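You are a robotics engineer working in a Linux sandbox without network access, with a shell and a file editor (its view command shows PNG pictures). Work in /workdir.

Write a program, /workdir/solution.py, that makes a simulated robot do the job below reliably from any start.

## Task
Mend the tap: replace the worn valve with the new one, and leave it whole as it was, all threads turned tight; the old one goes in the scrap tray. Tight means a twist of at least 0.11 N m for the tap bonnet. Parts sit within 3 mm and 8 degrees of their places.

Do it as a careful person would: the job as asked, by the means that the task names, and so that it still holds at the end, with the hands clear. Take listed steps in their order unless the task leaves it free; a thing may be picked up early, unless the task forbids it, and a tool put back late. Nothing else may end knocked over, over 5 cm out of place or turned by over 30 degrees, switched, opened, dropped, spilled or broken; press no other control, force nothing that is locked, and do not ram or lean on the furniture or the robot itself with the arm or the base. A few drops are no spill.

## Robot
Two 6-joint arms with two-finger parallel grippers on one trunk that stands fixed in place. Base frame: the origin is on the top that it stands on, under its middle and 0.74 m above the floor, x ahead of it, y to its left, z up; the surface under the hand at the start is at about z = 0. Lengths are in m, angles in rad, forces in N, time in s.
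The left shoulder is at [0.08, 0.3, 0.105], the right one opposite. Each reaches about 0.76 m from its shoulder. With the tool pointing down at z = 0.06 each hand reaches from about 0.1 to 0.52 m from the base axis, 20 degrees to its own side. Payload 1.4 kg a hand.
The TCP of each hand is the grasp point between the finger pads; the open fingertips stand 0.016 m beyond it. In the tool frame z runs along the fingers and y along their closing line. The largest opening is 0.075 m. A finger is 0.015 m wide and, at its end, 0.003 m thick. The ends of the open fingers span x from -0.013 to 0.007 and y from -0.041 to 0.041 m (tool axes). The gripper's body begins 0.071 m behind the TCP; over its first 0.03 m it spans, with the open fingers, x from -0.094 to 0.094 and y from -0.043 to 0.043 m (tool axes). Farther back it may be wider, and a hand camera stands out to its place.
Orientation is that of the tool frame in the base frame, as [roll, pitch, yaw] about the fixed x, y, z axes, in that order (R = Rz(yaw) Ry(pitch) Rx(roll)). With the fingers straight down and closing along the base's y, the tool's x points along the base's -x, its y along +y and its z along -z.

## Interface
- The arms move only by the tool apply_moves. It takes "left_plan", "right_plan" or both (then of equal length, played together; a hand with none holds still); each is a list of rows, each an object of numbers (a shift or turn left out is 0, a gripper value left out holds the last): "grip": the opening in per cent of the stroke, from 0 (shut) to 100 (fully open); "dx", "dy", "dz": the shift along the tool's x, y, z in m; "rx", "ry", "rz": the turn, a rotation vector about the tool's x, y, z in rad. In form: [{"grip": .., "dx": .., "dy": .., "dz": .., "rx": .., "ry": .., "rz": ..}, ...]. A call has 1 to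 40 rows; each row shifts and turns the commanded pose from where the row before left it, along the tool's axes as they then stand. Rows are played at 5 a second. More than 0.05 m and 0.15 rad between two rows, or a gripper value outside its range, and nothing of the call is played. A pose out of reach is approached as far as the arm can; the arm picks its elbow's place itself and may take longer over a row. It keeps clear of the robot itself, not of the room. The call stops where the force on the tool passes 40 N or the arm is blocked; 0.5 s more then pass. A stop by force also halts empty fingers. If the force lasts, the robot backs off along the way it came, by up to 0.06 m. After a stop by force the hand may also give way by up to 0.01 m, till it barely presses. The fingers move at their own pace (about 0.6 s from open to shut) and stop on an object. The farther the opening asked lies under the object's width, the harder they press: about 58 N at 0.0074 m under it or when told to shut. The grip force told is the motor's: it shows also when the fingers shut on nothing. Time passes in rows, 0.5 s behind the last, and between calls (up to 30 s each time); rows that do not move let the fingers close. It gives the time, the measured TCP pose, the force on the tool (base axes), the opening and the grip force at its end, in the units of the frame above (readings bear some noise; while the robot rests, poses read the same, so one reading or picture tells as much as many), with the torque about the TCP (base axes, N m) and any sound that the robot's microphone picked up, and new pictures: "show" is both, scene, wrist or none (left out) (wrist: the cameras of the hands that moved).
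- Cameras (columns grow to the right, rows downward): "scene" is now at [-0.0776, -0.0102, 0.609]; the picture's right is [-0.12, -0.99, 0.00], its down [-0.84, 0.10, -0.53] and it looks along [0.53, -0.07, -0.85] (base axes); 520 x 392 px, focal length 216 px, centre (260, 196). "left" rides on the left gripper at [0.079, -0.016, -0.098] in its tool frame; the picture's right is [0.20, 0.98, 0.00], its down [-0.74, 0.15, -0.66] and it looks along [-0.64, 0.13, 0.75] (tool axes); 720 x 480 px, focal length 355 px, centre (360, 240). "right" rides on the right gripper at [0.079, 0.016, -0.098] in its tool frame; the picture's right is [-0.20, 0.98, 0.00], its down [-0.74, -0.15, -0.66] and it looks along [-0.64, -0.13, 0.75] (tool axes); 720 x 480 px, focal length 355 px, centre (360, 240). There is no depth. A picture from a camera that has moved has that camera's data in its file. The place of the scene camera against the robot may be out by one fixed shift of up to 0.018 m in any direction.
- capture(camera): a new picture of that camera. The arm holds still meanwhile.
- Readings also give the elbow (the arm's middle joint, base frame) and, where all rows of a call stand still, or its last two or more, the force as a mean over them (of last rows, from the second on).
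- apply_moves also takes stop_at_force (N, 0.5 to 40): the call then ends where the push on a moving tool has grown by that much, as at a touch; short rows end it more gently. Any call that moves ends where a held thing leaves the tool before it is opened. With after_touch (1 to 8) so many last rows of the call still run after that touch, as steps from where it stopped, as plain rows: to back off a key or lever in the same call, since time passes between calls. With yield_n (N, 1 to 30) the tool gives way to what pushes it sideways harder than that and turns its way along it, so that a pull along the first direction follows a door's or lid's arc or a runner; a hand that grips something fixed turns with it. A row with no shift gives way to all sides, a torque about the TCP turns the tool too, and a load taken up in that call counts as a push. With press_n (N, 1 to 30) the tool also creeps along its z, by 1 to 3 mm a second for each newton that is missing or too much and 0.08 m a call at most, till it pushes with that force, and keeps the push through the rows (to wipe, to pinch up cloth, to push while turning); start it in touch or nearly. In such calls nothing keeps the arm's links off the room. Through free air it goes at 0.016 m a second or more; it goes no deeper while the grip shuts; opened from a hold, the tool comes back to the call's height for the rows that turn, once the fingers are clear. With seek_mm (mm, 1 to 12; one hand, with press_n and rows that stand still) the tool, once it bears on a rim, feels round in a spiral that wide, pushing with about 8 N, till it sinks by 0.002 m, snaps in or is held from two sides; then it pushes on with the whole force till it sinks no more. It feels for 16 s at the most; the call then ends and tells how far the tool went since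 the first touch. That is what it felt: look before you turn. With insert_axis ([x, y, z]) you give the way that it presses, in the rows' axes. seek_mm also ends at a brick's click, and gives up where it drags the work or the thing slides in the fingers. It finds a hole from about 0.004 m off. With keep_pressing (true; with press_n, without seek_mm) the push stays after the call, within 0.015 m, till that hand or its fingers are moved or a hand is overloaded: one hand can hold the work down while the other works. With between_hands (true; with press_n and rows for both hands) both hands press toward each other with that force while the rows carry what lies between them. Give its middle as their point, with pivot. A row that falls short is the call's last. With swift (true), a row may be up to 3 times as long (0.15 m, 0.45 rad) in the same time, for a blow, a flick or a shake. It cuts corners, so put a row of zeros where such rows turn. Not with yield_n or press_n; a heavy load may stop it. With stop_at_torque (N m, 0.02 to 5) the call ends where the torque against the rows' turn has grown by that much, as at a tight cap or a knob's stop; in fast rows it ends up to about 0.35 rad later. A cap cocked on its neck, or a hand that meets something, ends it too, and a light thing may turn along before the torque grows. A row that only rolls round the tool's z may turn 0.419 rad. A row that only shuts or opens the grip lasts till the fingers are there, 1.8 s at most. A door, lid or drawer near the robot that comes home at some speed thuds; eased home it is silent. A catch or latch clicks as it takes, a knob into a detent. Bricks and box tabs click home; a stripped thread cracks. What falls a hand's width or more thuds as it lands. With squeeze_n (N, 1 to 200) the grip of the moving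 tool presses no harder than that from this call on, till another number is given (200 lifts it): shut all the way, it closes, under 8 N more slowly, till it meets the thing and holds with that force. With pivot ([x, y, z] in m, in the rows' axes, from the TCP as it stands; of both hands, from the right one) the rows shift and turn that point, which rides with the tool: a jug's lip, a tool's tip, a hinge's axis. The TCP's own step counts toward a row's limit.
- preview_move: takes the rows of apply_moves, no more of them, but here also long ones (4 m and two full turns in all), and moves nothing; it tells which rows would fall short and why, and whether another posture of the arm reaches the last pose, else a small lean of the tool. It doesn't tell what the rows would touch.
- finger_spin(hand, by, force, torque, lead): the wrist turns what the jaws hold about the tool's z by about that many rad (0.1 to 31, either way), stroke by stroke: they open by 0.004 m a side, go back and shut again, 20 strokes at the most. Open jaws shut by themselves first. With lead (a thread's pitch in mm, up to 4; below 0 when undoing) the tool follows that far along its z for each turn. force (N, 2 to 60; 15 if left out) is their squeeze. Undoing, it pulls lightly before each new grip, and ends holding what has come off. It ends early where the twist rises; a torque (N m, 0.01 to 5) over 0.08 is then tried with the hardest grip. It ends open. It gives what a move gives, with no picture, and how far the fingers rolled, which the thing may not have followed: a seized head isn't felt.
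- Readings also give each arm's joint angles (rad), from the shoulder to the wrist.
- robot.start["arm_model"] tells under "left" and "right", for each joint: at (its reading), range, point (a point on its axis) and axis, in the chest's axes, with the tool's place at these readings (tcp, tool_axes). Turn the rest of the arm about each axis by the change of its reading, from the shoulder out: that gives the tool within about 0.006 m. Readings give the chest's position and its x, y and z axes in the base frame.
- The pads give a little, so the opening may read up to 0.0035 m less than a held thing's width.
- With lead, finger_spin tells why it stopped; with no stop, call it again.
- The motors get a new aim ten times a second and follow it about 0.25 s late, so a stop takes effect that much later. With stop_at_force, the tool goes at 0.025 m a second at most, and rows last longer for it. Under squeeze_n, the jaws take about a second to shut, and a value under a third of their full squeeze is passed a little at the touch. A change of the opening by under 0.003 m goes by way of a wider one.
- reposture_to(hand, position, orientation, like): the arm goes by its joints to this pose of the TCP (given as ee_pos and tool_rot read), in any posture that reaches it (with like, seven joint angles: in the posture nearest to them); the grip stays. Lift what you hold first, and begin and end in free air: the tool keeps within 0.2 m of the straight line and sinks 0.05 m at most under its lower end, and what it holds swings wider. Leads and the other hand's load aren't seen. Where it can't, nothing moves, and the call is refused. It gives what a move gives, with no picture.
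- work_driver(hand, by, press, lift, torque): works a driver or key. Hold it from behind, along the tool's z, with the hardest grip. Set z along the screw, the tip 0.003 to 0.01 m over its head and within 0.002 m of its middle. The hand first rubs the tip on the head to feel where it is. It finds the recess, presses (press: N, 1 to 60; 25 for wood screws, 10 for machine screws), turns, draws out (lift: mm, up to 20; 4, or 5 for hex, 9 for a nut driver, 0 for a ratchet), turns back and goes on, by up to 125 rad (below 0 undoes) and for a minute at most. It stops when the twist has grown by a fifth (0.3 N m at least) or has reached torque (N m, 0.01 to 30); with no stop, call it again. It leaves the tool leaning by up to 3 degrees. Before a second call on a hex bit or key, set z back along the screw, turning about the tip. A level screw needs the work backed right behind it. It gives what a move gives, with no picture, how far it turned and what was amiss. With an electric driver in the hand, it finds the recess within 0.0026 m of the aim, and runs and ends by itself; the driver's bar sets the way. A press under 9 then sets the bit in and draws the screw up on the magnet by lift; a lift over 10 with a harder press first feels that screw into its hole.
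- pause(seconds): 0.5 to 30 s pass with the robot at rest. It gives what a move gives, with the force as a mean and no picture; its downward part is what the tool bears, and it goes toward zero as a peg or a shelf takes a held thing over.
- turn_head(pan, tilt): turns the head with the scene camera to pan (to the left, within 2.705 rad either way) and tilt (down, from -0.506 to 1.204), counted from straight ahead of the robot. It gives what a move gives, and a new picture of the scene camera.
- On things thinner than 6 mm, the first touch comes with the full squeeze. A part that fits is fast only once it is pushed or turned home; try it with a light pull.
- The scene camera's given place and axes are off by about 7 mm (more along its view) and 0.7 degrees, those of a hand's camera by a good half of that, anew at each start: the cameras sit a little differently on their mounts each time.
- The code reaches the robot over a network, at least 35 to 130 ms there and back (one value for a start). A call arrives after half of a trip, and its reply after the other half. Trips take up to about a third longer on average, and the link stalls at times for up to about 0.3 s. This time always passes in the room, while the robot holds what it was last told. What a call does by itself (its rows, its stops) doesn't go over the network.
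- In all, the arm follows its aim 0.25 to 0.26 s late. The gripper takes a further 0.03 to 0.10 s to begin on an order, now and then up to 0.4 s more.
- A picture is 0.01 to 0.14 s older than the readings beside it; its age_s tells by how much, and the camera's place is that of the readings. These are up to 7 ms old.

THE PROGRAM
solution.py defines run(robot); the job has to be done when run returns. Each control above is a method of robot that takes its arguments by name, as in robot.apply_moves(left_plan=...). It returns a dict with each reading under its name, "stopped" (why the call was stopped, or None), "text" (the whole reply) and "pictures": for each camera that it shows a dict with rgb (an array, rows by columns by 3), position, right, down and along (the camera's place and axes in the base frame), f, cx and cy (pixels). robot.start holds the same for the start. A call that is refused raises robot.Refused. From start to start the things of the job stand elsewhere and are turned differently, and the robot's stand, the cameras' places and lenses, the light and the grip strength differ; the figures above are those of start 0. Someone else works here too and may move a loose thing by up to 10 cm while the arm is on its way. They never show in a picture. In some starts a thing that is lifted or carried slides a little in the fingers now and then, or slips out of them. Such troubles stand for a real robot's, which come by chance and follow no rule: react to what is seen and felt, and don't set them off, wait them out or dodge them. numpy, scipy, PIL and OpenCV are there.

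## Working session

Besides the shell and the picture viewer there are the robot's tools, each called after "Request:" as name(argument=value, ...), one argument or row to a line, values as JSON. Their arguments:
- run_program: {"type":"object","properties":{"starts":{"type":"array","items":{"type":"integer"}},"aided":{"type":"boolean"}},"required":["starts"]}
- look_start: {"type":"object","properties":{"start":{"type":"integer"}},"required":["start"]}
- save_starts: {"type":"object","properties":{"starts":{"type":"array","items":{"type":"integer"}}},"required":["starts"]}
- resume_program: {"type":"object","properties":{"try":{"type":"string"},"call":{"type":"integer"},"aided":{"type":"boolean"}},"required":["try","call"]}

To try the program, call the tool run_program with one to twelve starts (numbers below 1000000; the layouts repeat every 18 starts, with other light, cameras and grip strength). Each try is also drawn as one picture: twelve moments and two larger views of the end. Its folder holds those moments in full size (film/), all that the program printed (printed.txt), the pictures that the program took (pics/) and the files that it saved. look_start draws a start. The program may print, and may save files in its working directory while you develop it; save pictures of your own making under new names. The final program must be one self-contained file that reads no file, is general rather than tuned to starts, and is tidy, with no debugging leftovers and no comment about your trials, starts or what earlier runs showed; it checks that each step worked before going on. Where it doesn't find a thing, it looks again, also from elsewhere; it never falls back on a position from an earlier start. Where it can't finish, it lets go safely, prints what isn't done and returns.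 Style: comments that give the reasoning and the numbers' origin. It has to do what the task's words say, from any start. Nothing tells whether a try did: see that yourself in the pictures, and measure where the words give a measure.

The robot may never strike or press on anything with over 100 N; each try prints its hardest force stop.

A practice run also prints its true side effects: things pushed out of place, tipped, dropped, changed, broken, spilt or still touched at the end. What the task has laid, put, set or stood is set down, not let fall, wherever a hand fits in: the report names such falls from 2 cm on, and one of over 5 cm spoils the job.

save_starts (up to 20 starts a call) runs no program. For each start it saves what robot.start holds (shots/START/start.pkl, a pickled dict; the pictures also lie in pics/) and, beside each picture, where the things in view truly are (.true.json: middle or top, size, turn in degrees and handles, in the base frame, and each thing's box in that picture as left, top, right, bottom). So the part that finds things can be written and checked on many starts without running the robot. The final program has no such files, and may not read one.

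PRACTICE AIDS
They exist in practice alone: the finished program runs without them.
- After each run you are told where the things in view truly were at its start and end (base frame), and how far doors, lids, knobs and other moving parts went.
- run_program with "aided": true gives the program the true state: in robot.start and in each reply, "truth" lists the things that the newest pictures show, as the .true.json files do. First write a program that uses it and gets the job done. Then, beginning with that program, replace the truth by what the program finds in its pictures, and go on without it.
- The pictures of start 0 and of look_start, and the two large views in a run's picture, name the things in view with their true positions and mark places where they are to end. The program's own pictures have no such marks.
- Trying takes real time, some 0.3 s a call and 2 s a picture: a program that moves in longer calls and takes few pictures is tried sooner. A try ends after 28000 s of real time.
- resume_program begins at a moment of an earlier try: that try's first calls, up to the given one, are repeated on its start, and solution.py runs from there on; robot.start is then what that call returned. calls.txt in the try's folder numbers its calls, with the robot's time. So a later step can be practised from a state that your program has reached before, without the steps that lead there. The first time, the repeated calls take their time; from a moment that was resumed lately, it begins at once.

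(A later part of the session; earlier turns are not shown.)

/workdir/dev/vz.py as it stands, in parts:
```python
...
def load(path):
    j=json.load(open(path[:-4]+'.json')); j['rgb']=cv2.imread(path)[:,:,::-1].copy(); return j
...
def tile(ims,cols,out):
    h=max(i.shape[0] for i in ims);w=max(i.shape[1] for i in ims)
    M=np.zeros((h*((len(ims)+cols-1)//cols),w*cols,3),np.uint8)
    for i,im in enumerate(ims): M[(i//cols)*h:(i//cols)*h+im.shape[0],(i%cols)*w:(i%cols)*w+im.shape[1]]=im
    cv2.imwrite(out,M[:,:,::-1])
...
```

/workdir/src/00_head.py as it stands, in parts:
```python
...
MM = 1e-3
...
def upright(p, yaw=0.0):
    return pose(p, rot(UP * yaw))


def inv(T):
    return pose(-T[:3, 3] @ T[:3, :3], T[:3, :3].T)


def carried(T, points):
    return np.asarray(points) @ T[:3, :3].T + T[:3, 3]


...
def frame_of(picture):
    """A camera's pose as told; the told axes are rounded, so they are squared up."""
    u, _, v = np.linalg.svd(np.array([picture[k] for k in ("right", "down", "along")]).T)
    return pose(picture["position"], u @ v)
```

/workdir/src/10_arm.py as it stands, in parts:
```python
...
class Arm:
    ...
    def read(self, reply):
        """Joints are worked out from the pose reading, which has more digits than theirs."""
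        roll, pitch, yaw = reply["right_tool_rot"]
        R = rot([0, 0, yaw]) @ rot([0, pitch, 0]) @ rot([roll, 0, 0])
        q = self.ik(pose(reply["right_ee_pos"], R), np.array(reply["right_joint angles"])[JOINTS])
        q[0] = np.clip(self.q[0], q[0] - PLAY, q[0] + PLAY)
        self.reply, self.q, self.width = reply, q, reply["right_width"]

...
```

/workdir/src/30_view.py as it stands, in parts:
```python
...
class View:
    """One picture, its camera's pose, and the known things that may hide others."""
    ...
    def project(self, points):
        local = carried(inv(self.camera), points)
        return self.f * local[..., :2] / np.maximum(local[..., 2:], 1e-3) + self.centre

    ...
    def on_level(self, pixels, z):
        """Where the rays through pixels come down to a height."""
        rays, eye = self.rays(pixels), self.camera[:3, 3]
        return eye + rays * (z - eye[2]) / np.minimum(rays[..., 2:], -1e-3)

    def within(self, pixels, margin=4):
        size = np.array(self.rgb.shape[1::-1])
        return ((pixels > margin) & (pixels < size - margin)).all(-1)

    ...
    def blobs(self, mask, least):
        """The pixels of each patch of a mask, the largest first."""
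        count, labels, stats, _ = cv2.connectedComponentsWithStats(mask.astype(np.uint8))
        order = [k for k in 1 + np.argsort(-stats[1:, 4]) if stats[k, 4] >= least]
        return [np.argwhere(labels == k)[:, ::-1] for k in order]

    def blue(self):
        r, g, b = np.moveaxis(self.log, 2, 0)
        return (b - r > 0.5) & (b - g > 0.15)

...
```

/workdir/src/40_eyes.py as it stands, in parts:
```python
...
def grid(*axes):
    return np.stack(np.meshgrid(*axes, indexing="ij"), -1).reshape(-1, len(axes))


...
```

```bash
cd /workdir; cat src/30_view.py src/40_eyes.py
```

```text
# ---------------------------------------------------------------- pictures

class View:
    """One picture, its camera's pose, and the known things that may hide others."""

    def __init__(self, picture, camera):
        self.rgb = np.asarray(picture["rgb"])[..., :3].astype(np.float32)
        self.f, self.camera = picture["f"], camera
        self.centre = np.array([picture["cx"], picture["cy"]]) - 0.5  # pixel centres count from 0
        # Logarithms make an edge's strength independent of light and colour cast.
        self.log = np.log(cv2.GaussianBlur(self.rgb, (0, 0), 0.6) + 20)
        self.screens = {}

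    def project(self, points):
        local = carried(inv(self.camera), points)
        return self.f * local[..., :2] / np.maximum(local[..., 2:], 1e-3) + self.centre

    def rays(self, pixels):
        flat = (np.asarray(pixels, float) - self.centre) / self.f
        return np.concatenate([flat, np.ones_like(flat[..., :1])], -1) @ self.camera[:3, :3].T

    def on_level(self, pixels, z):
        """Where the rays through pixels come down to a height."""
        rays, eye = self.rays(pixels), self.camera[:3, 3]
        return eye + rays * (z - eye[2]) / np.minimum(rays[..., 2:], -1e-3)

    def within(self, pixels, margin=4):
        size = np.array(self.rgb.shape[1::-1])
        return ((pixels > margin) & (pixels < size - margin)).all(-1)

    def edges(self, shape, T):
        """A shape's edges in sight: points, pixels, normals in the picture, double or not."""
        eye = self.camera[:3, 3]
        points, tangents, double = shape.seen(carried(inv(T), eye))
        points, tangents = carried(T, points), tangents @ T[:3, :3].T
        pixels = self.project(points)
        along = self.project(points + 1e-4 * tangents) - pixels
        along /= np.linalg.norm(along, axis=1)[:, None] + 1e-12
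        keep = self.within(pixels)
        # A screen's own edge would be taken for the shape's within about 1 mm of it.
        sideways = np.cross(tangents, points - eye)
        sideways *= MM / (np.linalg.norm(sideways, axis=1)[:, None] + 1e-12)
        for screen, place in self.screens.values():
            for side in (-1, 1) if screen is not shape else ():
                local = carried(inv(place), (points + side * sideways)[keep])
                keep[keep] = ~screen.hides(local, carried(inv(place), eye))
        return points[keep], pixels[keep], np.c_[-along[:, 1], along[:, 0]][keep], double[keep]

    def profiles(self, pixels, normals, reach):
        """The picture across each edge point, in half pixels, averaged over 5 px along it."""
        across = np.arange(-reach - 0.5, reach + 0.6, 0.5)
        along = np.arange(-2, 3)[:, None] * normals[:, None, None, ::-1] * [1, -1]
        grid = pixels[:, None, None] + across[:, None, None] * normals[:, None, None] + along
        grid = grid.reshape(len(pixels), -1, 2).astype(np.float32)
        values = cv2.remap(self.log, grid, None, cv2.INTER_LINEAR, borderMode=cv2.BORDER_REPLICATE)
        return across[1:-1], values.reshape(len(pixels), -1, 5, 3).mean(2)

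    def nearest_steps(self, pixels, normals, double, blur):
        """For each edge point the offset of the likeliest step, and a weight for its clearness."""
        across, values = self.profiles(pixels, normals, int(2.5 * blur + 2))
        step = np.sqrt(((values[:, 2:] - values[:, :-2]) ** 2).mean(2))
        step[double] = np.sqrt(gaussian_filter1d(step[double] ** 2, 2.0, axis=1))
        inner = step[:, 1:-1]
        peak = (inner >= step[:, :-2]) & (inner > step[:, 2:])
        merit = peak * inner / (inner + 0.05) * np.exp(-0.5 * (across[1:-1] / blur) ** 2)
        i, k = np.arange(len(step)), merit.argmax(1) + 1
        a, b, c = step[i, k - 1], step[i, k], step[i, k + 1]
        offset = across[k] + np.clip(0.25 * (a - c) / np.minimum(a - 2 * b + c, -1e-9), -0.25, 0.25)
        return offset, (merit.max(1) > 0) * b ** 2 / (b ** 2 + 0.03 ** 2)

    def fit(self, shape, T, prior, blurs=(2.0, 1.2, 0.8), first=None):
        """Nudge a shape from T until its edges lie on the picture's.

        Gives the nudge of T, its covariance, and the share of edge points
        that found a clear step within 0.8 px.
        """
        d = np.zeros(6) if first is None else first
        cov, share, stiffness = prior, 0.0, np.linalg.inv(prior)
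        for blur in blurs:
            now = nudged(T, d)
            points, pixels, normals, double = self.edges(shape, now)
            if len(points) < 12:
                return d, prior, 0.0
            offset, clear = self.nearest_steps(pixels, normals, double, blur)
            J = np.array([((self.project(carried(nudged(now, e) @ inv(now), points)) - pixels)
                           * normals).sum(1) for e in 1e-5 * np.eye(6)]).T / 1e-5
            change = np.zeros(6)
            for _ in range(4):
                miss = offset - J @ change
                weight = clear / (1 + (2 * miss / blur) ** 2) / blur ** 2
                cov = np.linalg.inv(J.T @ (weight[:, None] * J) + stiffness)
                change = cov @ (J.T @ (weight * offset) - stiffness @ d)
            d = gap(T, nudged(now, change))
            share = (clear * (np.abs(offset - J @ change) < 0.8)).mean()
        return d, cov, share

    def edge_maps(self):
        """For eight directions, how much each pixel looks like an edge with that normal."""
        if not hasattr(self, "maps"):
            gx, gy = (cv2.Sobel(self.log, cv2.CV_32F, *axis) / 8 for axis in ((1, 0), (0, 1)))
            xx, xy, yy = (gx * gx).mean(2), (gx * gy).mean(2), (gy * gy).mean(2)
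            self.maps = []
            for a in np.arange(8) * np.pi / 8:
                c, s = np.float32(np.cos(a)), np.float32(np.sin(a))
                across = np.sqrt(np.maximum(c * c * xx + 2 * c * s * xy + s * s * yy, 0))
                along = np.sqrt(np.maximum(xx + yy - across ** 2, 0))
                self.maps.append(cv2.GaussianBlur((across / (across + along + 0.02)) ** 2, (0, 0), 1.0))
        return self.maps

    def slide(self, shape, T, reach):
        """The mean edge likeness for each shift of the shape's picture, up to reach px."""
        _, pixels, normals, _ = self.edges(shape, T)
        kinds = np.round(np.arctan2(normals[:, 1], normals[:, 0]) * 8 / np.pi).astype(int) % 8
        size = 2 * reach + 1
        score = np.zeros((size, size), np.float32)
        for (x, y), kind in zip(pixels, kinds):
            score += cv2.getRectSubPix(self.edge_maps()[kind], (size, size), (x, y))
        return score / max(len(pixels), 12)

    def search(self, shape, T, nudges, reach):
        """The best of these nudges, each also slid across the picture: a start for fit."""
        best = (-1.0, None)
        for d in nudges:
            now = nudged(T, d)
            score = self.slide(shape, now, reach)
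            if score.max() > best[0]:
                y, x = np.array(np.unravel_index(score.argmax(), score.shape)) - reach
                swung = self.camera @ pose(R=rot([-y / self.f, x / self.f, 0])) @ inv(self.camera)
                best = (score.max(), gap(T, swung @ now))
        return best[1]

    def blobs(self, mask, least):
        """The pixels of each patch of a mask, the largest first."""
        count, labels, stats, _ = cv2.connectedComponentsWithStats(mask.astype(np.uint8))
        order = [k for k in 1 + np.argsort(-stats[1:, 4]) if stats[k, 4] >= least]
        return [np.argwhere(labels == k)[:, ::-1] for k in order]

    def blue(self):
        r, g, b = np.moveaxis(self.log, 2, 0)
        return (b - r > 0.5) & (b - g > 0.15)

    def red(self):
        r, g, b = np.moveaxis(self.log, 2, 0)
        return (r - g > 0.45) & (r - b > 0.45) & (g - b < 0.25)


# ---------------------------------------------------------------- knowing where things are

class Part:
    """seat: its foot's height in the whole tap. width: across the pads.
    hold: the TCP's height over its foot, which keeps the fingertips 2 mm or
    more off the bench and off the tap's rim. squeeze: N."""

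    def __init__(self, name, shape, seat, width, hold, squeeze):
        self.name, self.shape, self.squeeze = name, shape, squeeze
        self.seat, self.width, self.hold = seat * MM, width * MM, hold * MM
        self.corners = np.vstack(shape.corners)
        self.height = self.corners[:, 2].max()
        self.place = None    # its pose, while it is loose on the bench
        self.in_hand = None  # its pose in the tool's frame, while it is held


def grid(*axes):
    return np.stack(np.meshgrid(*axes, indexing="ij"), -1).reshape(-1, len(axes))


def spread(sideways, height, tilt, yaw=0.001):
    """The covariance of a pose from its errors in mm and rad."""
    return np.diag(np.r_[np.array([sideways, sideways, height]) * MM, tilt, tilt, yaw] ** 2)


class Eyes:
    """The hand's camera, kept true by the fingers and the tap that it sees."""

    def __init__(self, arm, stack):
        self.arm, self.stack, self.held = arm, stack, None
        self.untouched = len(stack)  # so many parts still sit as they were found
        self.shapes = {}

    def tap(self, state=None):
        return pose([*(self.arm.state if state is None else state)[TAP], 0])

    def tap_shape(self, parts):
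        key = tuple(part.name for part in parts)
        if key not in self.shapes:
            covered = "bonnet" in key
            self.shapes[key] = shape = stand_shape(bare=not covered)
            for part in parts[2 if covered else 0:]:
                shape.add(part.shape, part.seat)
        return self.shapes[key]

    def snap(self):
        picture = self.arm.robot.capture(camera="right")["pictures"]["right"]
        return self.aimed(View(picture, None))

    def aimed(self, view):
        """Set a view's camera and screens from what is known now."""
        arm = self.arm
        view.camera = arm.tool() @ arm.seat()
        view.screens = {"fingers": (finger_shape(arm.width), arm.tool())}
        if self.held:
            view.screens["held"] = (self.held.shape, arm.tool() @ self.held.in_hand)
        return view

    def calibrate(self, view, shape, place, noise, nudges=None, reach=0):
        """Fit a shape whose pose is place(state); learn from it if the fit is a clear one."""
        arm = self.arm
        T, G = place(arm.state), []
        for e in 1e-5 * np.eye(17):
            state = arm.state + e
            seen_as = view.camera @ inv(arm.tool(state) @ arm.seat(state)) @ place(state)
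            G.append(gap(T, seen_as) / 1e-5)
        G = np.array(G).T
        prior = G @ arm.cov @ G.T + noise
        first = None if nudges is None else view.search(shape, T, nudges, reach)
        d, after, share = view.fit(shape, T, prior, (3.0, 2.0, 1.2, 0.8, 0.8), first)
        # 30 lies beyond the 99.99 % point of chi-square with six degrees of freedom.
        good = share > 0.5 and d @ np.linalg.solve(prior, d) < 30
        if good:
            arm.learn(G, d, prior, after)
            self.aimed(view)
        return good

    def see_fingers(self, view, search=False):
        steps = np.arange(-9, 10, 3) * MM
        nudges = [np.r_[d, 0, 0, 0] for d in grid(steps, steps, steps)] if search else None
        return self.calibrate(view, view.screens["fingers"][0], self.arm.tool,
                              spread(0.15, 0.15, 0.001), nudges, 3)

    def see_tap(self, view, reach=0):
        shape = self.tap_shape(self.stack[:self.untouched])
        nudges = None
        if reach:
            tilts, high = np.radians([-4, -2, 0, 2, 4]), pose(UP * 0.12)
            nudges = [gap(self.tap(), nudged(self.tap() @ high, np.r_[0, 0, d, 0]) @ inv(high))
                      for d in grid(np.array([-8, 0, 8]) * MM, tilts, tilts)]
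        elif len(view.edges(shape, self.tap())[0]) < 100:
            return False
        # What the arm's model leaves unexplained from one picture to the next.
        return self.calibrate(view, shape, self.tap, spread(0.35, 0.35, 0.002, 0.002), nudges, reach)

    def look(self):
        view = self.snap()
        for part in self.stack[self.untouched:]:
            view.screens[part.name] = (part.shape, raised(self.tap(), part.seat))
        self.arm.cov[SHIFT, SHIFT] += np.eye(3) * (0.15 * MM) ** 2
        self.see_tap(view)
        view.screens["tap"] = (self.tap_shape(self.stack), self.tap())
        return view
```

```bash
cd /workdir; cat dev/off1.py; cat dev/vz.py; cat dev/am0.py | head -20; cat dev/e8.py
```

```text
import sys,glob,pickle,time
exec(''.join(open(f).read() for f in sorted(glob.glob('/workdir/src/[0-4]*.py'))))
np.set_printoptions(precision=2, suppress=True, linewidth=200)
Vf,C=pickle.load(open('/workdir/dev/finger.pkl','rb'))
class R: pass
def parts(): return [Part('worn valve',valve_shape(),73,8,43,15),Part('spring',spring_shape(),89,13.4,26,10),Part('bonnet',bonnet_shape(),84,36.5,20,40),Part('lever',lever_shape(),111.5,28.3,19,30)]
_fit=View.fit
def fit(s,*a,**k):
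    r=_fit(s,*a,**k); global last; last=r; return r
View.fit=fit
if __name__=='__main__':
  for s in range(0):
    r=R(); r.start=pickle.load(open(f'/workdir/shots/{s}/start.pkl','rb')); a=Arm(r); e=Eyes(a,parts()); t=time.time()
    v=e.aimed(View(r.start['pictures']['right'],None)); ok=e.see_fingers(v,True); ok=e.see_fingers(v)
    print(s,ok,round(last[2],2),a.seat()[:3,3]*1000-[79.3-2.45,16.5,-98.1],C[s][:3],np.sqrt(np.diag(a.cov)[SEAT])*1000,round(time.time()-t,1))
  for s in [0,1,2,3,4,11]:
    log=pickle.load(open(f'/workdir/runs/008_start{s}/log.pkl','rb')); r=R(); r.start=log[-1][3]; a=Arm(r); e=Eyes(a,parts())
    T={t['name']:t for t in r.start['truth']}; a.state[TAP]=T['tap bonnet']['centre'][:2]; first=True; out=[]
    for tag,_,_,o in log[:-1]:
        a.read(o)
        if 'right' not in o['pictures'] or tag=='high': continue
        v=e.aimed(View(o['pictures']['right'],None))
        if a.width>.04: e.see_fingers(v,first)
        a.cov[SHIFT, SHIFT] += np.eye(3) * (0.15 * MM) ** 2
        ok=e.see_tap(v,30 if first else 0); first=False
        d=gap(e.tap()@pose(UP*.1),nudged(e.tap(),last[0])@pose(UP*.1))
        out.append(f'{int(ok)}/{last[2]:.2f}/{np.linalg.norm(d[:3])*1000:.1f}')
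    print(s,' '.join(out),a.state[:15]*1000)
import numpy as np, json, cv2, pickle
from scipy.spatial.transform import Rotation as Rot
np.set_printoptions(precision=4, suppress=True, linewidth=200)
def load(path):
    j=json.load(open(path[:-4]+'.json')); j['rgb']=cv2.imread(path)[:,:,::-1].copy(); return j
def camRt(j):
    return Rot.from_matrix(np.array([j['right'],j['down'],j['along']]).T).as_matrix(), np.array(j['position'],float)
def proj(R,t,X,f=355.1,cx=360,cy=240):
    Y=(np.asarray(X)-t)@R
    return np.stack([f*Y[...,0]/Y[...,2]+cx,f*Y[...,1]/Y[...,2]+cy],-1)
def zoom(rgb,box,s,gain=1.0,grid=10):
    x0,y0,x1,y1=box
    im=cv2.resize(np.clip(rgb[y0:y1,x0:x1]*gain,0,255).astype(np.uint8),None,fx=s,fy=s,interpolation=cv2.INTER_CUBIC)
    if grid:
        for x in range(-(-x0//grid)*grid,x1,grid):
            u=int((x-x0+.5)*s); cv2.line(im,(u,0),(u,8),(255,255,0),1)
            if x%(2*grid)==0: cv2.putText(im,str(x),(u-12,20),0,0.4,(255,255,0),1)
            for y in range(-(-y0//grid)*grid,y1,grid): im[int((y-y0+.5)*s),u]=(255,255,0)
        for y in range(-(-y0//grid)*grid,y1,grid):
            v=int((y-y0+.5)*s); cv2.line(im,(0,v),(8,v),(255,255,0),1)
            if y%(2*grid)==0: cv2.putText(im,str(y),(10,v+4),0,0.4,(255,255,0),1)
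    return im
def dots(im,box,s,uv,col=(255,0,0),r=1):
    for u,v in np.reshape(uv,(-1,2)):
        if np.isfinite(u) and abs(u)<1e4 and abs(v)<1e4: cv2.circle(im,(int(round((u-box[0]+.5)*s*16-8)),int(round((v-box[1]+.5)*s*16-8))),int(r*16),col,-1,cv2.LINE_AA,4)
def tile(ims,cols,out):
    h=max(i.shape[0] for i in ims);w=max(i.shape[1] for i in ims)
    M=np.zeros((h*((len(ims)+cols-1)//cols),w*cols,3),np.uint8)
    for i,im in enumerate(ims): M[(i//cols)*h:(i//cols)*h+im.shape[0],(i%cols)*w:(i%cols)*w+im.shape[1]]=im
    cv2.imwrite(out,M[:,:,::-1])
def circ(c,r,n=48):
    a=np.linspace(0,2*np.pi,n,endpoint=False); return np.array(c)+r*np.stack([np.cos(a),np.sin(a),0*a],1)
AM0={'arm_model': {'left': {'at': [0.00838, 0.43319, 0.0, 1.34862, 1.36764, 1.56434, 0.00925], 'range': [[-2.58309, 3.01942], [-1.53589, 2.05949], [0.0, 0.0], [0.03491, 3.05433], [-1.53589, 1.53589], [0.03491, 3.10669], [-2.05949, 2.05949]], 'point': [[0.06, 0.3, -0.0409], [0.08, 0.2998, 0.0], [0.08, 0.2998, 0.0], [0.1908, 0.2989, 0.2397], [0.4429, 0.2967, 0.247], [0.4819, 0.2964, 0.1727], [0.4421, 0.2965, 0.1377]], 'axis': [[0.0, 0.0, -1.0], [0.0085, 1.0, 0.0], [0.0, 0.0, 0.0], [0.0085, 1.0, 0.0], [0.0085, 1.0, 0.0], [0.9999, -0.0085, -0.0077], [0.0078, 0.0063, 1.0]], 'slides': [False, False, False, False, False, False, False], 'tcp': [0.3971, 0.2957, 0.0071], 'tool_axes': [[-1.0, -0.0007, 0.0078], [-0.0008, 1.0, -0.0063], [-0.0078, -0.0063, -1.0]]}, 'right': {'at': [0.00873, 0.44471, 0.0, 1.28578, 1.4275, 1.56521, 0.00803], 'range': [[-2.58309, 3.01942], [-1.53589, 2.05949], [0.0, 0.0], [0.03491, 3.05433], [-1.53589, 1.53589], [0.03491, 3.10669], [-2.05949, 2.05949]], 'point': [[0.06, -0.3, -0.0409], [0.08, -0.2998, 0.0], [0.08, -0.2998, 0.0], [0.1936, -0.2988, 0.2384], [0.445, -0.2966, 0.2586], [0.4833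, -0.2963, 0.184], [0.4432, -0.2965, 0.1493]], 'axis': [[0.0, 0.0, 1.0], [-0.0086, 1.0, 0.0], [0.0, 0.0, 0.0], [-0.0086, 1.0, 0.0], [-0.0086, 1.0, 0.0], [-0.9998, -0.0086, 0.0163], [-0.0164, 0.0054, -0.9999]], 'slides': [False, False, False, False, False, False, False], 'tcp': [0.3971, -0.2958, 0.0191], 'tool_axes': [[-0.9999, -0.0006, 0.0164], [-0.0005, 1.0, 0.0054], [-0.0164, 0.0054, -0.9999]]}}, 'chest position': [-0.0001, -0.0002, 0.1051]}
import pickle,time
def run(robot):
    a=Arm(robot); out=[]
    a.move(tool_at([.25,-.22,.165],0.4)); t=time.time()
    for name,pts in (('base',[(0.06+r*np.cos(.6),-.3+r*np.sin(.6),z) for r in (.07,.093,.124,.15,.18) for z in (.02,.045,.104)]),('mast',[(x,y,.045) for x,y in((.063,-.107),(.108,-.102),(.05,-.07),(.1,0),(.15,0),(0.0,-.14))])):
      for p in pts:
        line=''
        for dy in np.arange(-1.8,1.81,.45):
            T=tool_at(p,a.bearing(p)+dy); q=a.solve(T)
            if a.room(q)<0: line+=' j'; continue
            hi=a.eased(raised(T,.06))
            o=robot.preview_move(right_plan=a.rows([hi,q])); out.append((p,dy,q,o))
            line+=' X' if 'short' in o['text'] or 'body' in o['text'] else ' .'
        print(name,np.round(p,3),line)
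    print(time.time()-t)
    pickle.dump(out,open('out.pkl','wb'))
```

View /workdir/start0/pics/000_scene.png

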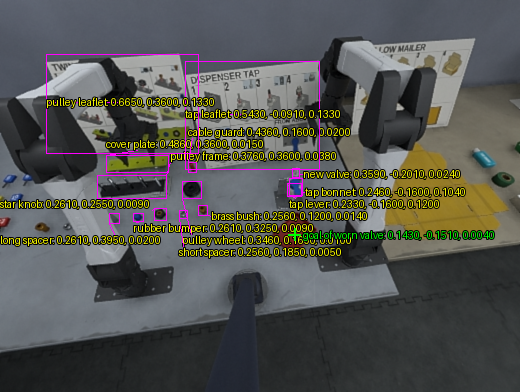

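View /workdir/start0/pics/000_right.png

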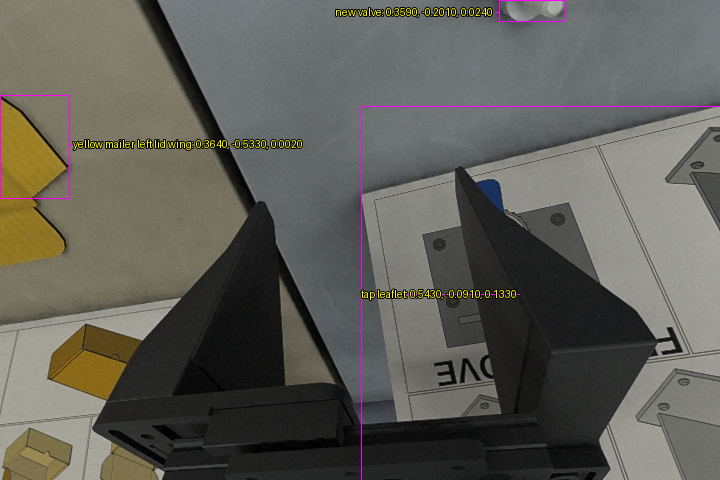

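```bash
cd /workdir; python3 - <<'E'
import json,glob,numpy as np
for s in range(18):
    f=sorted(glob.glob(f'shots/{s}/pics/*scene*.true.json'))[0]
    t=json.load(open(f))
    t=t if isinstance(t,list) else t.get('things',t)
    T={x['name']:x for x in t}
    def c(n): 
        x=T.get(n)
        return None if x is None else (np.round(x.get('centre',x.get('top'))[:2],3).tolist(), x.get('yaw'))
    print(s,'tap',c('tap bonnet')[0],'valve',c('new valve') and c('new valve')[0],'tray',c('scrap tray'),'leaf',c('tap leaflet'))
print(T['tap leaflet'],T['scrap tray'],T['new valve'],T.get('tap scrap'))
E
ls runs/007_start0/pics | head -80 | tr '\n' ' '; cat dev/mont.py
```

```text
0 tap [0.246, -0.16] valve [0.359, -0.201] tray None leaf ([0.543, -0.091], -86.0)
1 tap [0.246, -0.21] valve [0.223, 0.001] tray ([0.235, -0.337], 98.0) leaf ([0.581, -0.163], -92.0)
2 tap [0.146, -0.16] valve [0.163, -0.059] tray ([0.235, -0.293], -76.0) leaf ([0.497, -0.109], -80.0)
3 tap [0.246, -0.16] valve [0.171, -0.144] tray None leaf ([0.509, -0.141], -75.0)
4 tap [0.196, -0.16] valve [0.329, 0.025] tray ([0.297, -0.262], 146.0) leaf ([0.557, -0.125], -110.0)
5 tap [0.246, -0.16] valve [0.203, -0.254] tray ([0.181, -0.073], -125.0) leaf ([0.498, -0.117], -96.0)
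6 tap [0.246, -0.16] valve [0.192, -0.167] tray None leaf ([0.557, -0.118], -85.0)
7 tap [0.246, -0.16] valve [0.139, -0.251] tray None leaf ([0.578, -0.114], -107.0)
8 tap [0.246, -0.16] valve [0.172, -0.218] tray ([0.255, 0.01], -20.0) leaf ([0.489, -0.136], -92.0)
9 tap [0.246, -0.16] valve [0.176, -0.127] tray ([0.276, -0.302], 131.0) leaf ([0.596, -0.121], -70.0)
10 tap [0.196, -0.16] valve [0.108, -0.102] tray ([0.247, -0.292], -65.0) leaf ([0.471, -0.13], -101.0)
11 tap [0.196, -0.21] valve [0.158, -0.116] tray ([0.226, -0.356], 85.0) leaf ([0.444, -0.166], -85.0)
12 tap [0.246, -0.16] valve [0.256, 0.008] tray ([0.245, -0.271], -114.0) leaf ([0.586, -0.1], -97.0)
13 tap [0.246, -0.16] valve [0.223, -0.051] tray ([0.336, -0.28], -81.0) leaf ([0.583, -0.143], -92.0)
14 tap [0.246, -0.16] valve [0.342, -0.068] tray None leaf ([0.525, -0.123], -78.0)
15 tap [0.246, -0.16] valve [0.063, -0.107] tray None leaf ([0.524, -0.106], -81.0)
16 tap [0.246, -0.16] valve [0.283, -0.06] tray None leaf None
17 tap [0.246, -0.16] valve [0.21, -0.078] tray ([0.251, -0.286], -95.0) leaf ([0.584, -0.133], -80.0)
{'name': 'tap leaflet', 'centre': [0.584, -0.133, 0.133], 'size': [0.42, 0.193, 0.265], 'yaw': -80.0, 'tilt': 0, 'foot_top_z': [0.0, 0.265], 'box': [120, 0, 302, 137]} {'name': 'scrap tray', 'centre': [0.251, -0.286, 0.013], 'size': [0.085, 0.11, 0.025], 'yaw': -95.0, 'tilt': 0, 'foot_top_z': [0.0, 0.025], 'box': [294, 142, 336, 185]} {'name': 'new valve', 'centre': [0.21, -0.078, 0.024], 'size': [0.021, 0.021, 0.047], 'yaw': 9.0, 'tilt': 0, 'foot_top_z': [0.0, 0.047], 'box': [239, 189, 247, 202]} {'name': 'tap scrap', 'top': [0.251, -0.286, 0.004], 'size': [0.079, 0.104], 'yaw': -95.0}
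078_right.json 078_right.png 080_right.json 080_right.png 083_right.json 083_right.png 085_right.json 085_right.png 086_right.json 086_right.png 089_right.json 089_right.png 090_right.json 090_right.png 091_right.json 091_right.png 093_right.json 093_right.png 094_right.json 094_right.png 095_right.json 095_right.png 098_right.json 098_right.png 099_right.json 099_right.png 100_right.json 100_right.png 101_right.json 101_right.png 104_right.json 104_right.png 105_right.json 105_right.png 106_right.json 106_right.png 107_right.json 107_right.png 109_right.json 109_right.png 110_right.json 110_right.png 111_right.json 111_right.png 112_right.json 112_right.png 113_right.json 113_right.png 115_right.json 115_right.png 116_right.json 116_right.png 116_scene.json 116_scene.png import sys
from PIL import Image, ImageDraw
def mont(files,out,cols=2,scale=1.0,crop=None):
    ims=[]
    for f in files:
        im=Image.open(f).convert('RGB')
        if crop: im=im.crop(crop)
        im=im.resize((int(im.width*scale),int(im.height*scale)),Image.BICUBIC)
        ImageDraw.Draw(im).text((3,3),'/'.join(f.split('/')[-3::2]),fill=(255,0,0)); ims.append(im)
    w=max(i.width for i in ims);h=max(i.height for i in ims)
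    M=Image.new('RGB',(w*cols,h*((len(ims)+cols-1)//cols)))
    for i,im in enumerate(ims): M.paste(im,((i%cols)*w,(i//cols)*h))
    M.save(out)
if __name__=='__main__':
    out=sys.argv[1];cols=int(sys.argv[2]);scale=float(sys.argv[3]);crop=None if sys.argv[4]=='-' else tuple(map(int,sys.argv[4].split(',')))
    mont(sys.argv[5:],out,cols,scale,crop)
```

```bash
cd /workdir; python3 dev/mont.py /tmp/a.png 3 2 190,90,420,300 $(for s in 0 3 6 7 12 15; do ls shots/$s/pics/*scene.png; done)
```

```text
(no output)
```

View /tmp/a.png

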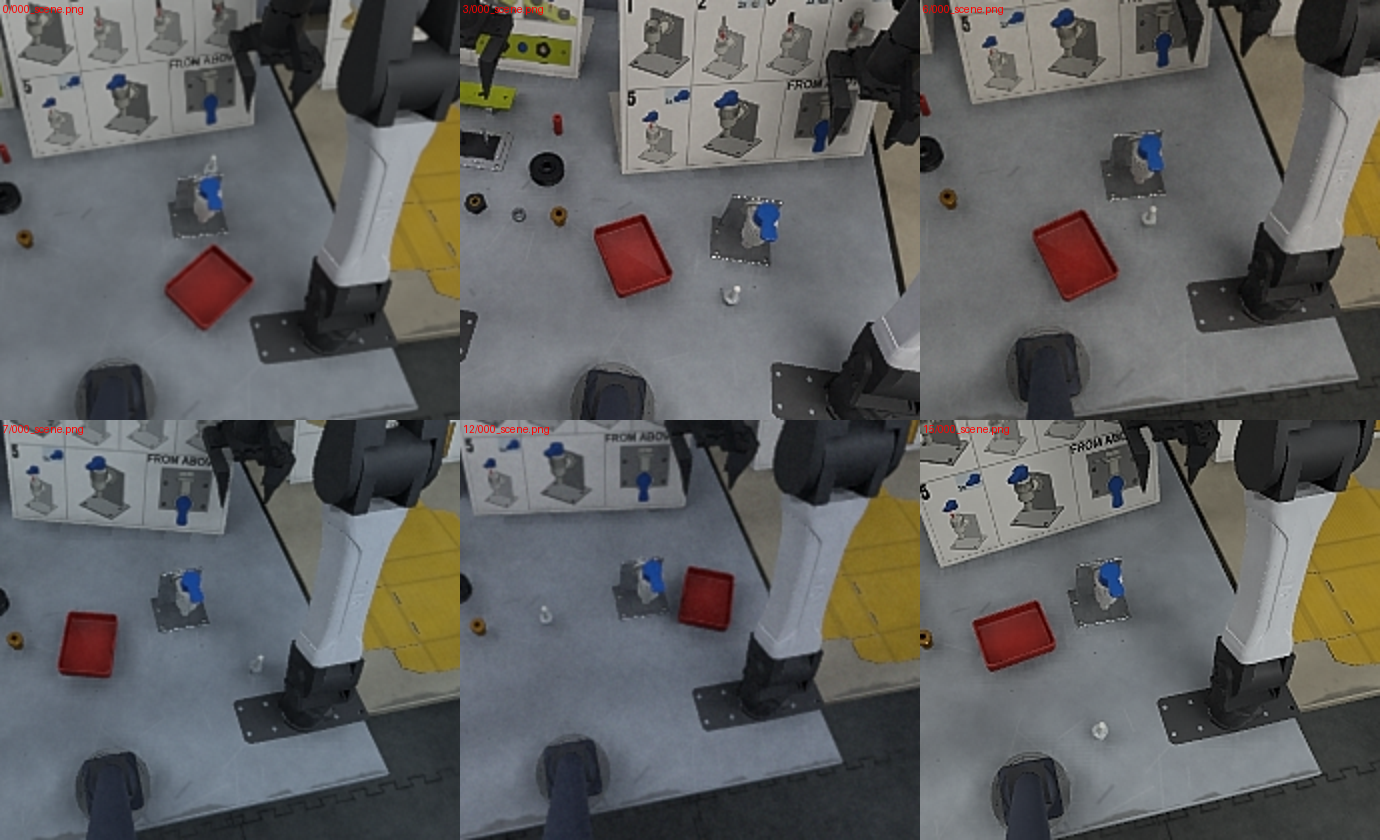

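```bash
cd /workdir; python3 dev/mont.py /tmp/a.png 3 0.65 - $(for k in 078 083 086 090 093 098 101 105 109 111 113 116; do echo runs/007_start0/pics/${k}_right.png; done); cat dev/e5.py | head -70
```

```text
def run(robot):
    a=Arm(robot)
    P=pose_at
    T={t['name']:t for t in robot.start['truth']}
    x,y=T['tap bonnet']['centre'][:2]
    az=np.arctan2(y+0.3,x-0.06)
    p0=a.cp.copy()
    a.go(*P([p0[0]-0.03,p0[1],0.175],0,0.2),tag='up')
    a.go(*P([x+0.02,y-0.02,0.22],az,0.35),tag='high',show='both',hold=1)
    a.go(*P([x,y,0.165],az,0.0),tag='tap',show='wrist',hold=1)
    for d,g in [(0.8,80),(1.6,60),(0.8,40),(0,20),(-0.8,0),(-1.6,30),(-0.8,50),(0,100)]:
        a.go(*P([x,y,0.165],az+d,0.0),tag='roll',show='wrist',hold=2,grip=g)
    u=np.array([np.cos(az),np.sin(az),0]);v=np.array([-u[1],u[0],0]);c=np.array([x,y,0.165])
    for d in [0.03*u,-0.02*u,0*u,0.04*v,0*u,-0.04*v,0*u]:
        a.go(*P(c+d,az,0.0),tag='shift',show='wrist',hold=1)
    a.go(*P(c+[0,0,0.03],az,0.3),tag='tilt',show='wrist',hold=1)
    a.go(*P(c+[0,0,0.08]+0.05*u,az,0.5),tag='tilt',show='wrist',hold=1)
    a.go(*P([0.24,-0.02,0.2],-0.5,0.25),tag='far',show='wrist',hold=1)
    a.go(*P([0.24,-0.02,0.12],-0.9,0.0),tag='far',show='wrist',hold=1)
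    a.log.append(('start',None,None,robot.start))
    a.save()
```

View /tmp/a.png

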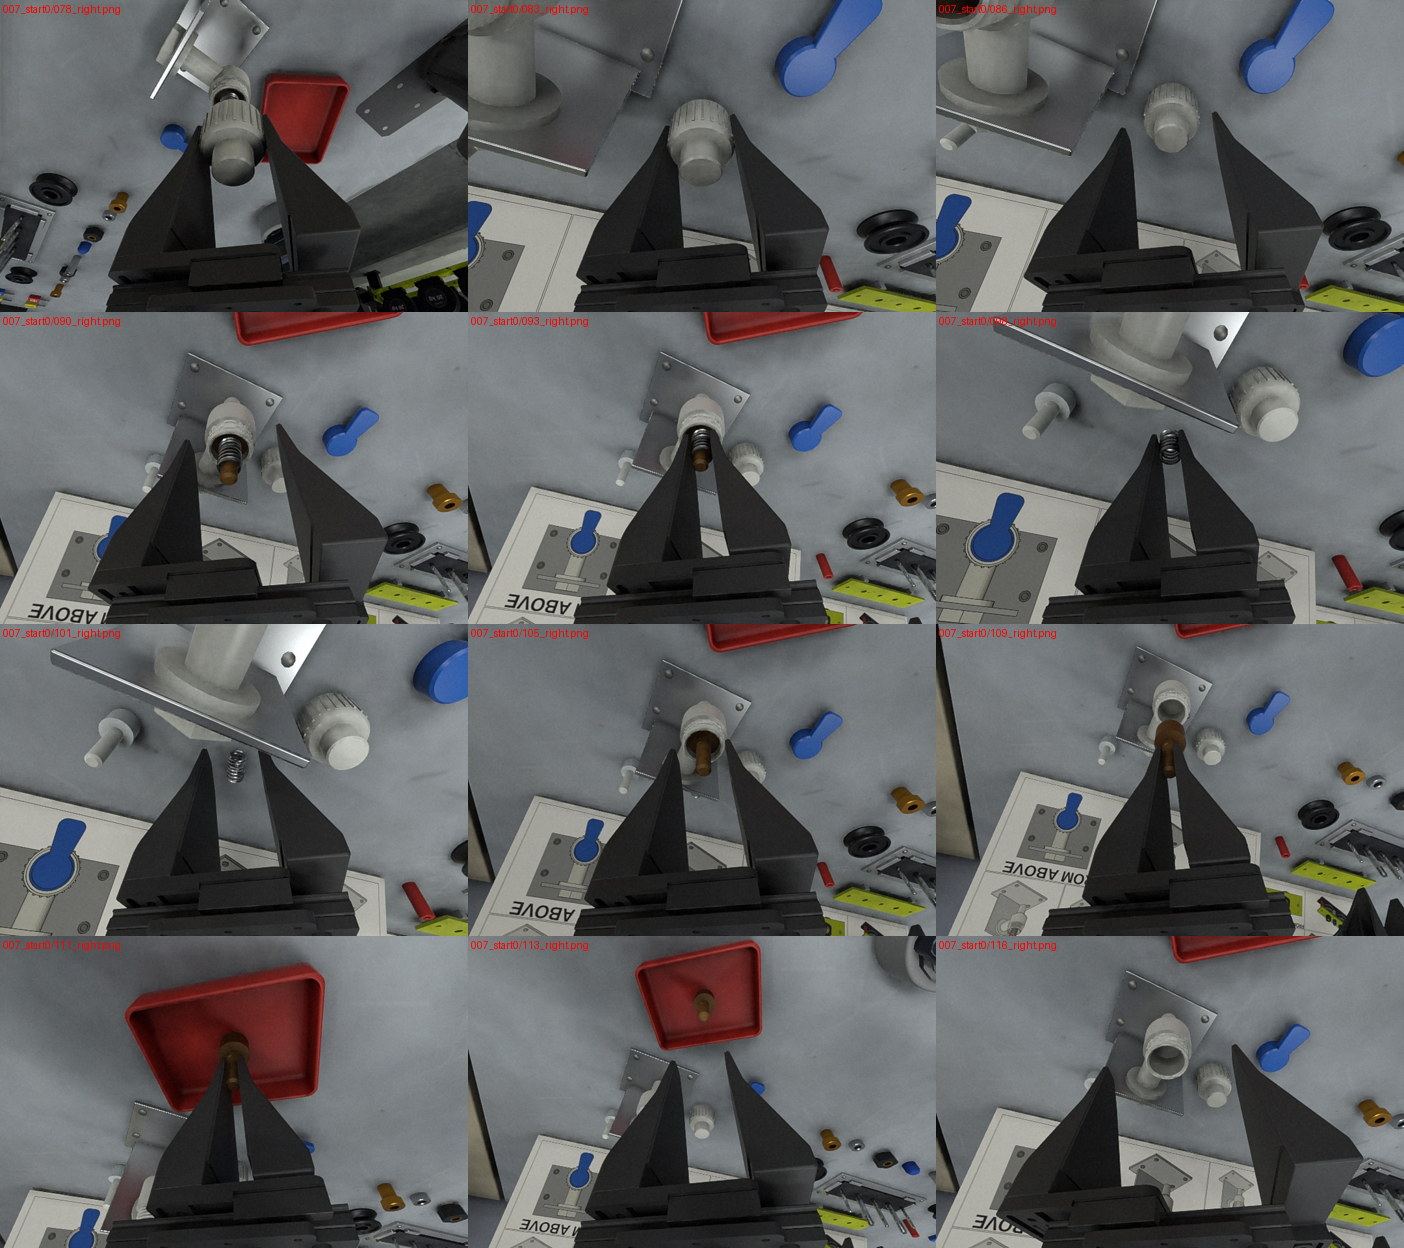

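```bash
cd /workdir; cat > dev/off2.py <<'E'
import sys,glob,pickle,time,json
sys.path.insert(0,'/workdir/dev')
exec(''.join(open(f).read() for f in sorted(glob.glob('/workdir/src/[0-4]*.py'))))
import vz
ims=[]
for s in [0,3,9,11,12,16]:
    st=pickle.load(open(f'shots/{s}/start.pkl','rb')); p=st['pictures']['scene']; v=View(p,frame_of(p))
    xs=np.arange(-.05,.65,.002); ys=np.arange(-.5,.3,.002)
    G=np.c_[grid(xs,ys),np.zeros(len(xs)*len(ys))]
    px=v.project(G).reshape(len(xs),len(ys),2).astype(np.float32)
    log=v.log
    gx,gy=(cv2.Sobel(log,cv2.CV_32F,*a)/8 for a in((1,0),(0,1)))
    g=np.sqrt((gx*gx+gy*gy).mean(2))
    top=cv2.remap(v.rgb,px,None,cv2.INTER_LINEAR)
    m=cv2.remap(g,px,None,cv2.INTER_LINEAR)
    print(s,np.percentile(m[75:150,150:300],[10,30,50]))
    top[m>0.018]*=[1,.4,.4]
    ims.append(top[::-1,::-1].astype(np.uint8))
vz.tile(ims,3,'/tmp/a.png')
E
python3 dev/off2.py
```

```text
0 [0.0031 0.005  0.008 ]
3 [0.0054 0.0096 0.0157]
9 [0.0061 0.0084 0.0106]
11 [0.0029 0.0045 0.0062]
12 [0.0053 0.0073 0.0093]
16 [0.0057 0.0092 0.0141]
```

View /tmp/a.png

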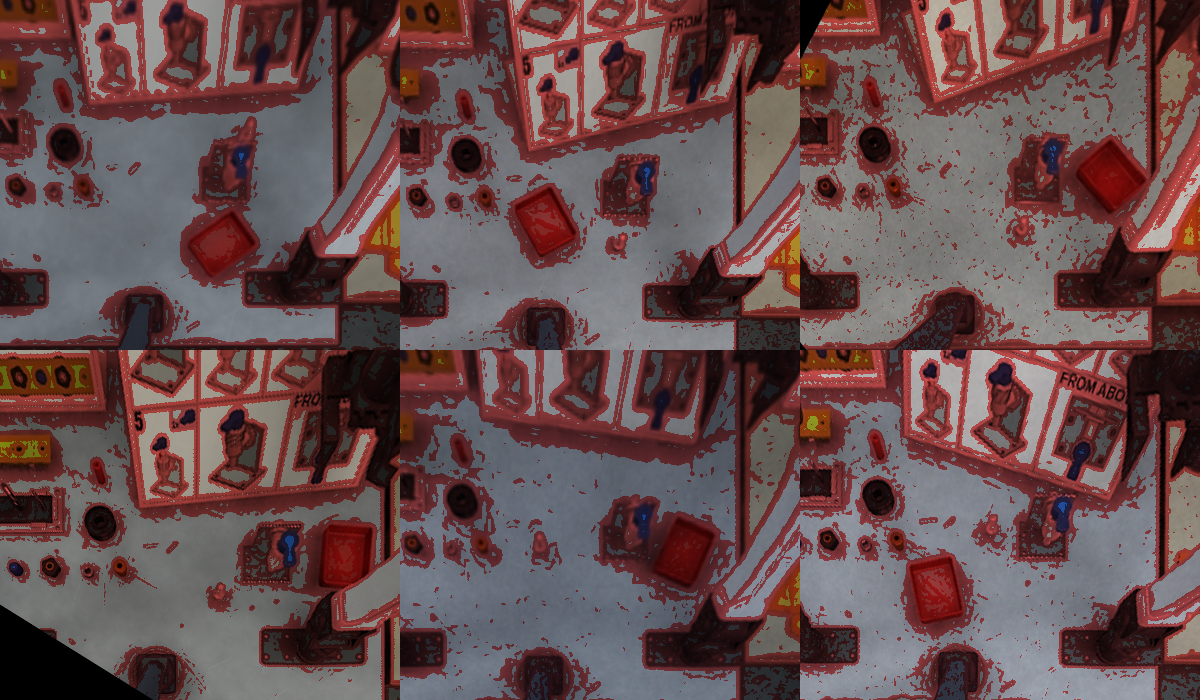

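```bash
cd /workdir; cat > src/50_bench.py <<'E'
class Bench:
    """What the head's camera tells about the bench: roughly, but all at once."""

    def __init__(self, picture):
        self.view = View(picture, frame_of(picture))
        self.leaflet = self.find_leaflet()

    def find_leaflet(self):
        """The leaflet's pose, from the nearest long edge where the grey bench turns to paper."""
        view, best = self.view, (0.0, None)
        along = np.c_[np.zeros(60), np.linspace(-0.15, 0.15, 60), np.zeros(60)]
        light = view.log.mean(2)
        for x in np.arange(0.25, 0.62, 0.002):
            for yaw in np.radians(np.arange(-30, 31, 1.5)):
                T = upright([x, -0.13, 0], yaw)
                near, far = (view.sample(light, carried(T, along + [d, 0, 0])) for d in (-0.004, 0.004))
                share = np.clip((far - near) / 0.15, -1, 1).mean()
                if share > best[0]:
                    best = (share, T)
            if best[0] > 0.6 and x > best[1][0, 3] + 0.01:
                return best[1]
        return best[1]

    def on_top(self, points):
        """Which points lie in front of the leaflet."""
        return carried(inv(self.leaflet), points)[..., 0] < 0

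    def levers(self, foot):
        """Where blue things stand at the lever's height, the nearest to a foot first."""
        view = self.view
        spots = [view.on_level(blob, 0.126).mean(0) for blob in view.blobs(view.blue(), 25)]
        return sorted(spots, key=lambda p: np.linalg.norm((p - foot)[:2]))

    def free(self, points):
        """For points of the bench, how far the plain top reaches all round."""
        view, cell = self.view, 2 * MM
        xs, ys = np.arange(0, 0.5, cell), np.arange(-0.45, 0.15, cell)
        cells = grid(xs, ys, [0.0])
        # Scratches and soft shadows stay under this slope; outlines of things exceed it.
        smooth = view.sample(view.slope(), cells, 1.0) < 0.045
        smooth = (smooth & self.on_top(cells)).reshape(len(xs), len(ys))
        plain = np.zeros(smooth.shape, np.uint8)
        columns, rows = view.blobs(smooth, 1)[0].T
        plain[rows, columns] = 1
        room = cv2.distanceTransform(np.pad(plain, 1), cv2.DIST_L2, 5)[1:-1, 1:-1] * cell
        i, j = np.round((points[:, :2] - [xs[0], ys[0]]) / cell).astype(int).T
        return room[i, j]


E
python3 - <<'E'
import re
p='/workdir/src/30_view.py'; s=open(p).read()
s=s.replace('''    def edges(self, shape, T):''','''    def sample(self, image, points, outside=0.0):
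        """An image of this picture's size, read where points show in it."""
        pixels = self.project(points)
        inside = self.within(pixels, 1)
        columns, rows = np.round(pixels * inside[:, None]).astype(int).T
        return np.where(inside, image[rows, columns], outside)

    def gradients(self):
        return [cv2.Sobel(self.log, cv2.CV_32F, *axis) / 8 for axis in ((1, 0), (0, 1))]

    def slope(self):
        gx, gy = self.gradients()
        return np.sqrt((gx * gx + gy * gy).mean(2))

    def edges(self, shape, T):''')
s=s.replace('''            gx, gy = (cv2.Sobel(self.log, cv2.CV_32F, *axis) / 8 for axis in ((1, 0), (0, 1)))
''','''            gx, gy = self.gradients()
''')
open(p,'w').write(s)
E
cat > dev/off2.py <<'E'
import sys,glob,pickle,time,json
sys.path.insert(0,'/workdir/dev')
exec(''.join(open(f).read() for f in sorted(glob.glob('/workdir/src/[0-5]*.py'))))
import vz
ims=[]
for s in range(18):
    st=pickle.load(open(f'shots/{s}/start.pkl','rb')); p=st['pictures']['scene']; t0=time.time(); b=Bench(p); v=b.view; t1=time.time()-t0
    T={}
    for f in glob.glob(f'shots/{s}/pics/*.true.json'):
        t=json.load(open(f)); t=t if isinstance(t,list) else t.get('things',t); T.update({x['name']:x for x in t})
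    lf=T.get('tap leaflet'); L=b.levers(np.array([.06,-.3,0]))
    red=[(len(x),np.round(v.on_level(x,.015).mean(0)[:2],3).tolist()) for x in v.blobs(v.red(),20)]
    print(s,round(t1,1),'leaf',lf and (round(carried(inv(b.leaflet),lf['centre'])[0],3),round(np.degrees(np.arctan2(b.leaflet[1,0],b.leaflet[0,0]))-lf['yaw']-90,1)),'lever',np.round((L[0]-T['tap lever']['centre'])[:2]*1000),len(L),red[:2],T.get('scrap tray',{}).get('centre'))
    xs=np.arange(0,.498,.002); ys=np.arange(-.45,.148,.002); G=grid(xs,ys,[0.])
    px=v.project(G).reshape(len(xs),len(ys),2).astype(np.float32)
    top=cv2.remap(v.rgb,px,None,cv2.INTER_LINEAR); fr=b.free(G).reshape(len(xs),len(ys))
    top[fr==0]*=[1,.5,.5]; top[fr>.028]*=[.6,1.1,.6]
    ims.append(cv2.resize(np.clip(top,0,255)[::-1,::-1].astype(np.uint8),None,fx=.8,fy=.8))
vz.tile(ims,6,'/tmp/a.png')
E
python3 dev/off2.py
```

```text
0 0.7 leaf (np.float64(0.088), np.float64(0.5)) lever [10. 12.] 7 [(1007, [0.153, -0.14]), (44, [0.292, 0.717])] None
1 0.8 leaf (np.float64(0.104), np.float64(0.5)) lever [-6.  1.] 5 [(784, [0.235, -0.328]), (61, [0.43, 0.108])] [0.235, -0.337, 0.013]
2 0.6 leaf (np.float64(0.076), np.float64(0.5)) lever [11. 18.] 9 [(1197, [0.245, -0.275]), (94, [0.357, 0.184])] [0.235, -0.293, 0.013]
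3 0.5 leaf (np.float64(0.115), np.float64(-1.5)) lever [-18.  10.] 6 [(1032, [0.196, 0.007]), (51, [0.283, 0.734])] None
4 0.7 leaf (np.float64(0.073), np.float64(0.5)) lever [20. -7.] 7 [(629, [0.316, -0.274]), (38, [0.25, 0.704])] [0.297, -0.262, 0.013]
5 0.4 leaf (np.float64(0.062), np.float64(0.0)) lever [27. -7.] 5 [(1074, [0.204, -0.075]), (64, [0.474, 0.164])] [0.181, -0.073, 0.013]
6 0.4 leaf (np.float64(0.11), np.float64(-0.5)) lever [-15.  -8.] 5 [(1161, [0.136, -0.061]), (32, [0.432, 0.15])] None
7 0.5 leaf (np.float64(0.082), np.float64(0.5)) lever [13.  1.] 7 [(762, [0.241, 0.005])] None
8 0.4 leaf (np.float64(0.085), np.float64(0.5)) lever [10. -7.] 7 [(1278, [0.264, -0.0]), (54, [0.446, 0.147])] [0.255, 0.01, 0.013]
9 0.7 leaf (np.float64(0.091), np.float64(1.0)) lever [  8. -13.] 5 [(819, [0.285, -0.314]), (79, [0.447, 0.149])] [0.276, -0.302, 0.013]
10 0.4 leaf (np.float64(0.087), np.float64(-1.0)) lever [ 9. -3.] 4 [(592, [0.254, -0.289]), (25, [0.4, 0.152])] [0.247, -0.292, 0.013]
11 0.3 leaf (np.float64(0.092), np.float64(1.0)) lever [  1. -21.] 6 [(1092, [0.228, -0.381]), (82, [0.392, 0.097])] [0.226, -0.356, 0.013]
12 0.7 leaf (np.float64(0.101), np.float64(-0.5)) lever [-8.  8.] 7 [(655, [0.233, -0.262]), (44, [0.282, 0.742])] [0.245, -0.271, 0.013]
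13 0.8 leaf (np.float64(0.098), np.float64(-1.0)) lever [ -6. -17.] 5 [(799, [0.327, -0.298]), (55, [0.273, -1.229])] [0.336, -0.28, 0.013]
14 0.5 leaf (np.float64(0.112), np.float64(0.0)) lever [-12. -13.] 6 [(1441, [0.163, -0.043]), (55, [0.425, 0.144])] None
15 0.6 leaf (np.float64(0.104), np.float64(0.0)) lever [-9.  9.] 5 [(933, [0.224, -0.009]), (38, [0.428, 0.168])] None
16 0.5 leaf None lever [ -0. -23.] 7 [(1429, [0.16, 0.025]), (61, [0.443, 0.14])] None
17 0.7 leaf (np.float64(0.108), np.float64(0.5)) lever [-16.  18.] 5 [(1170, [0.236, -0.266]), (52, [0.423, 0.176])] [0.251, -0.286, 0.013]
```

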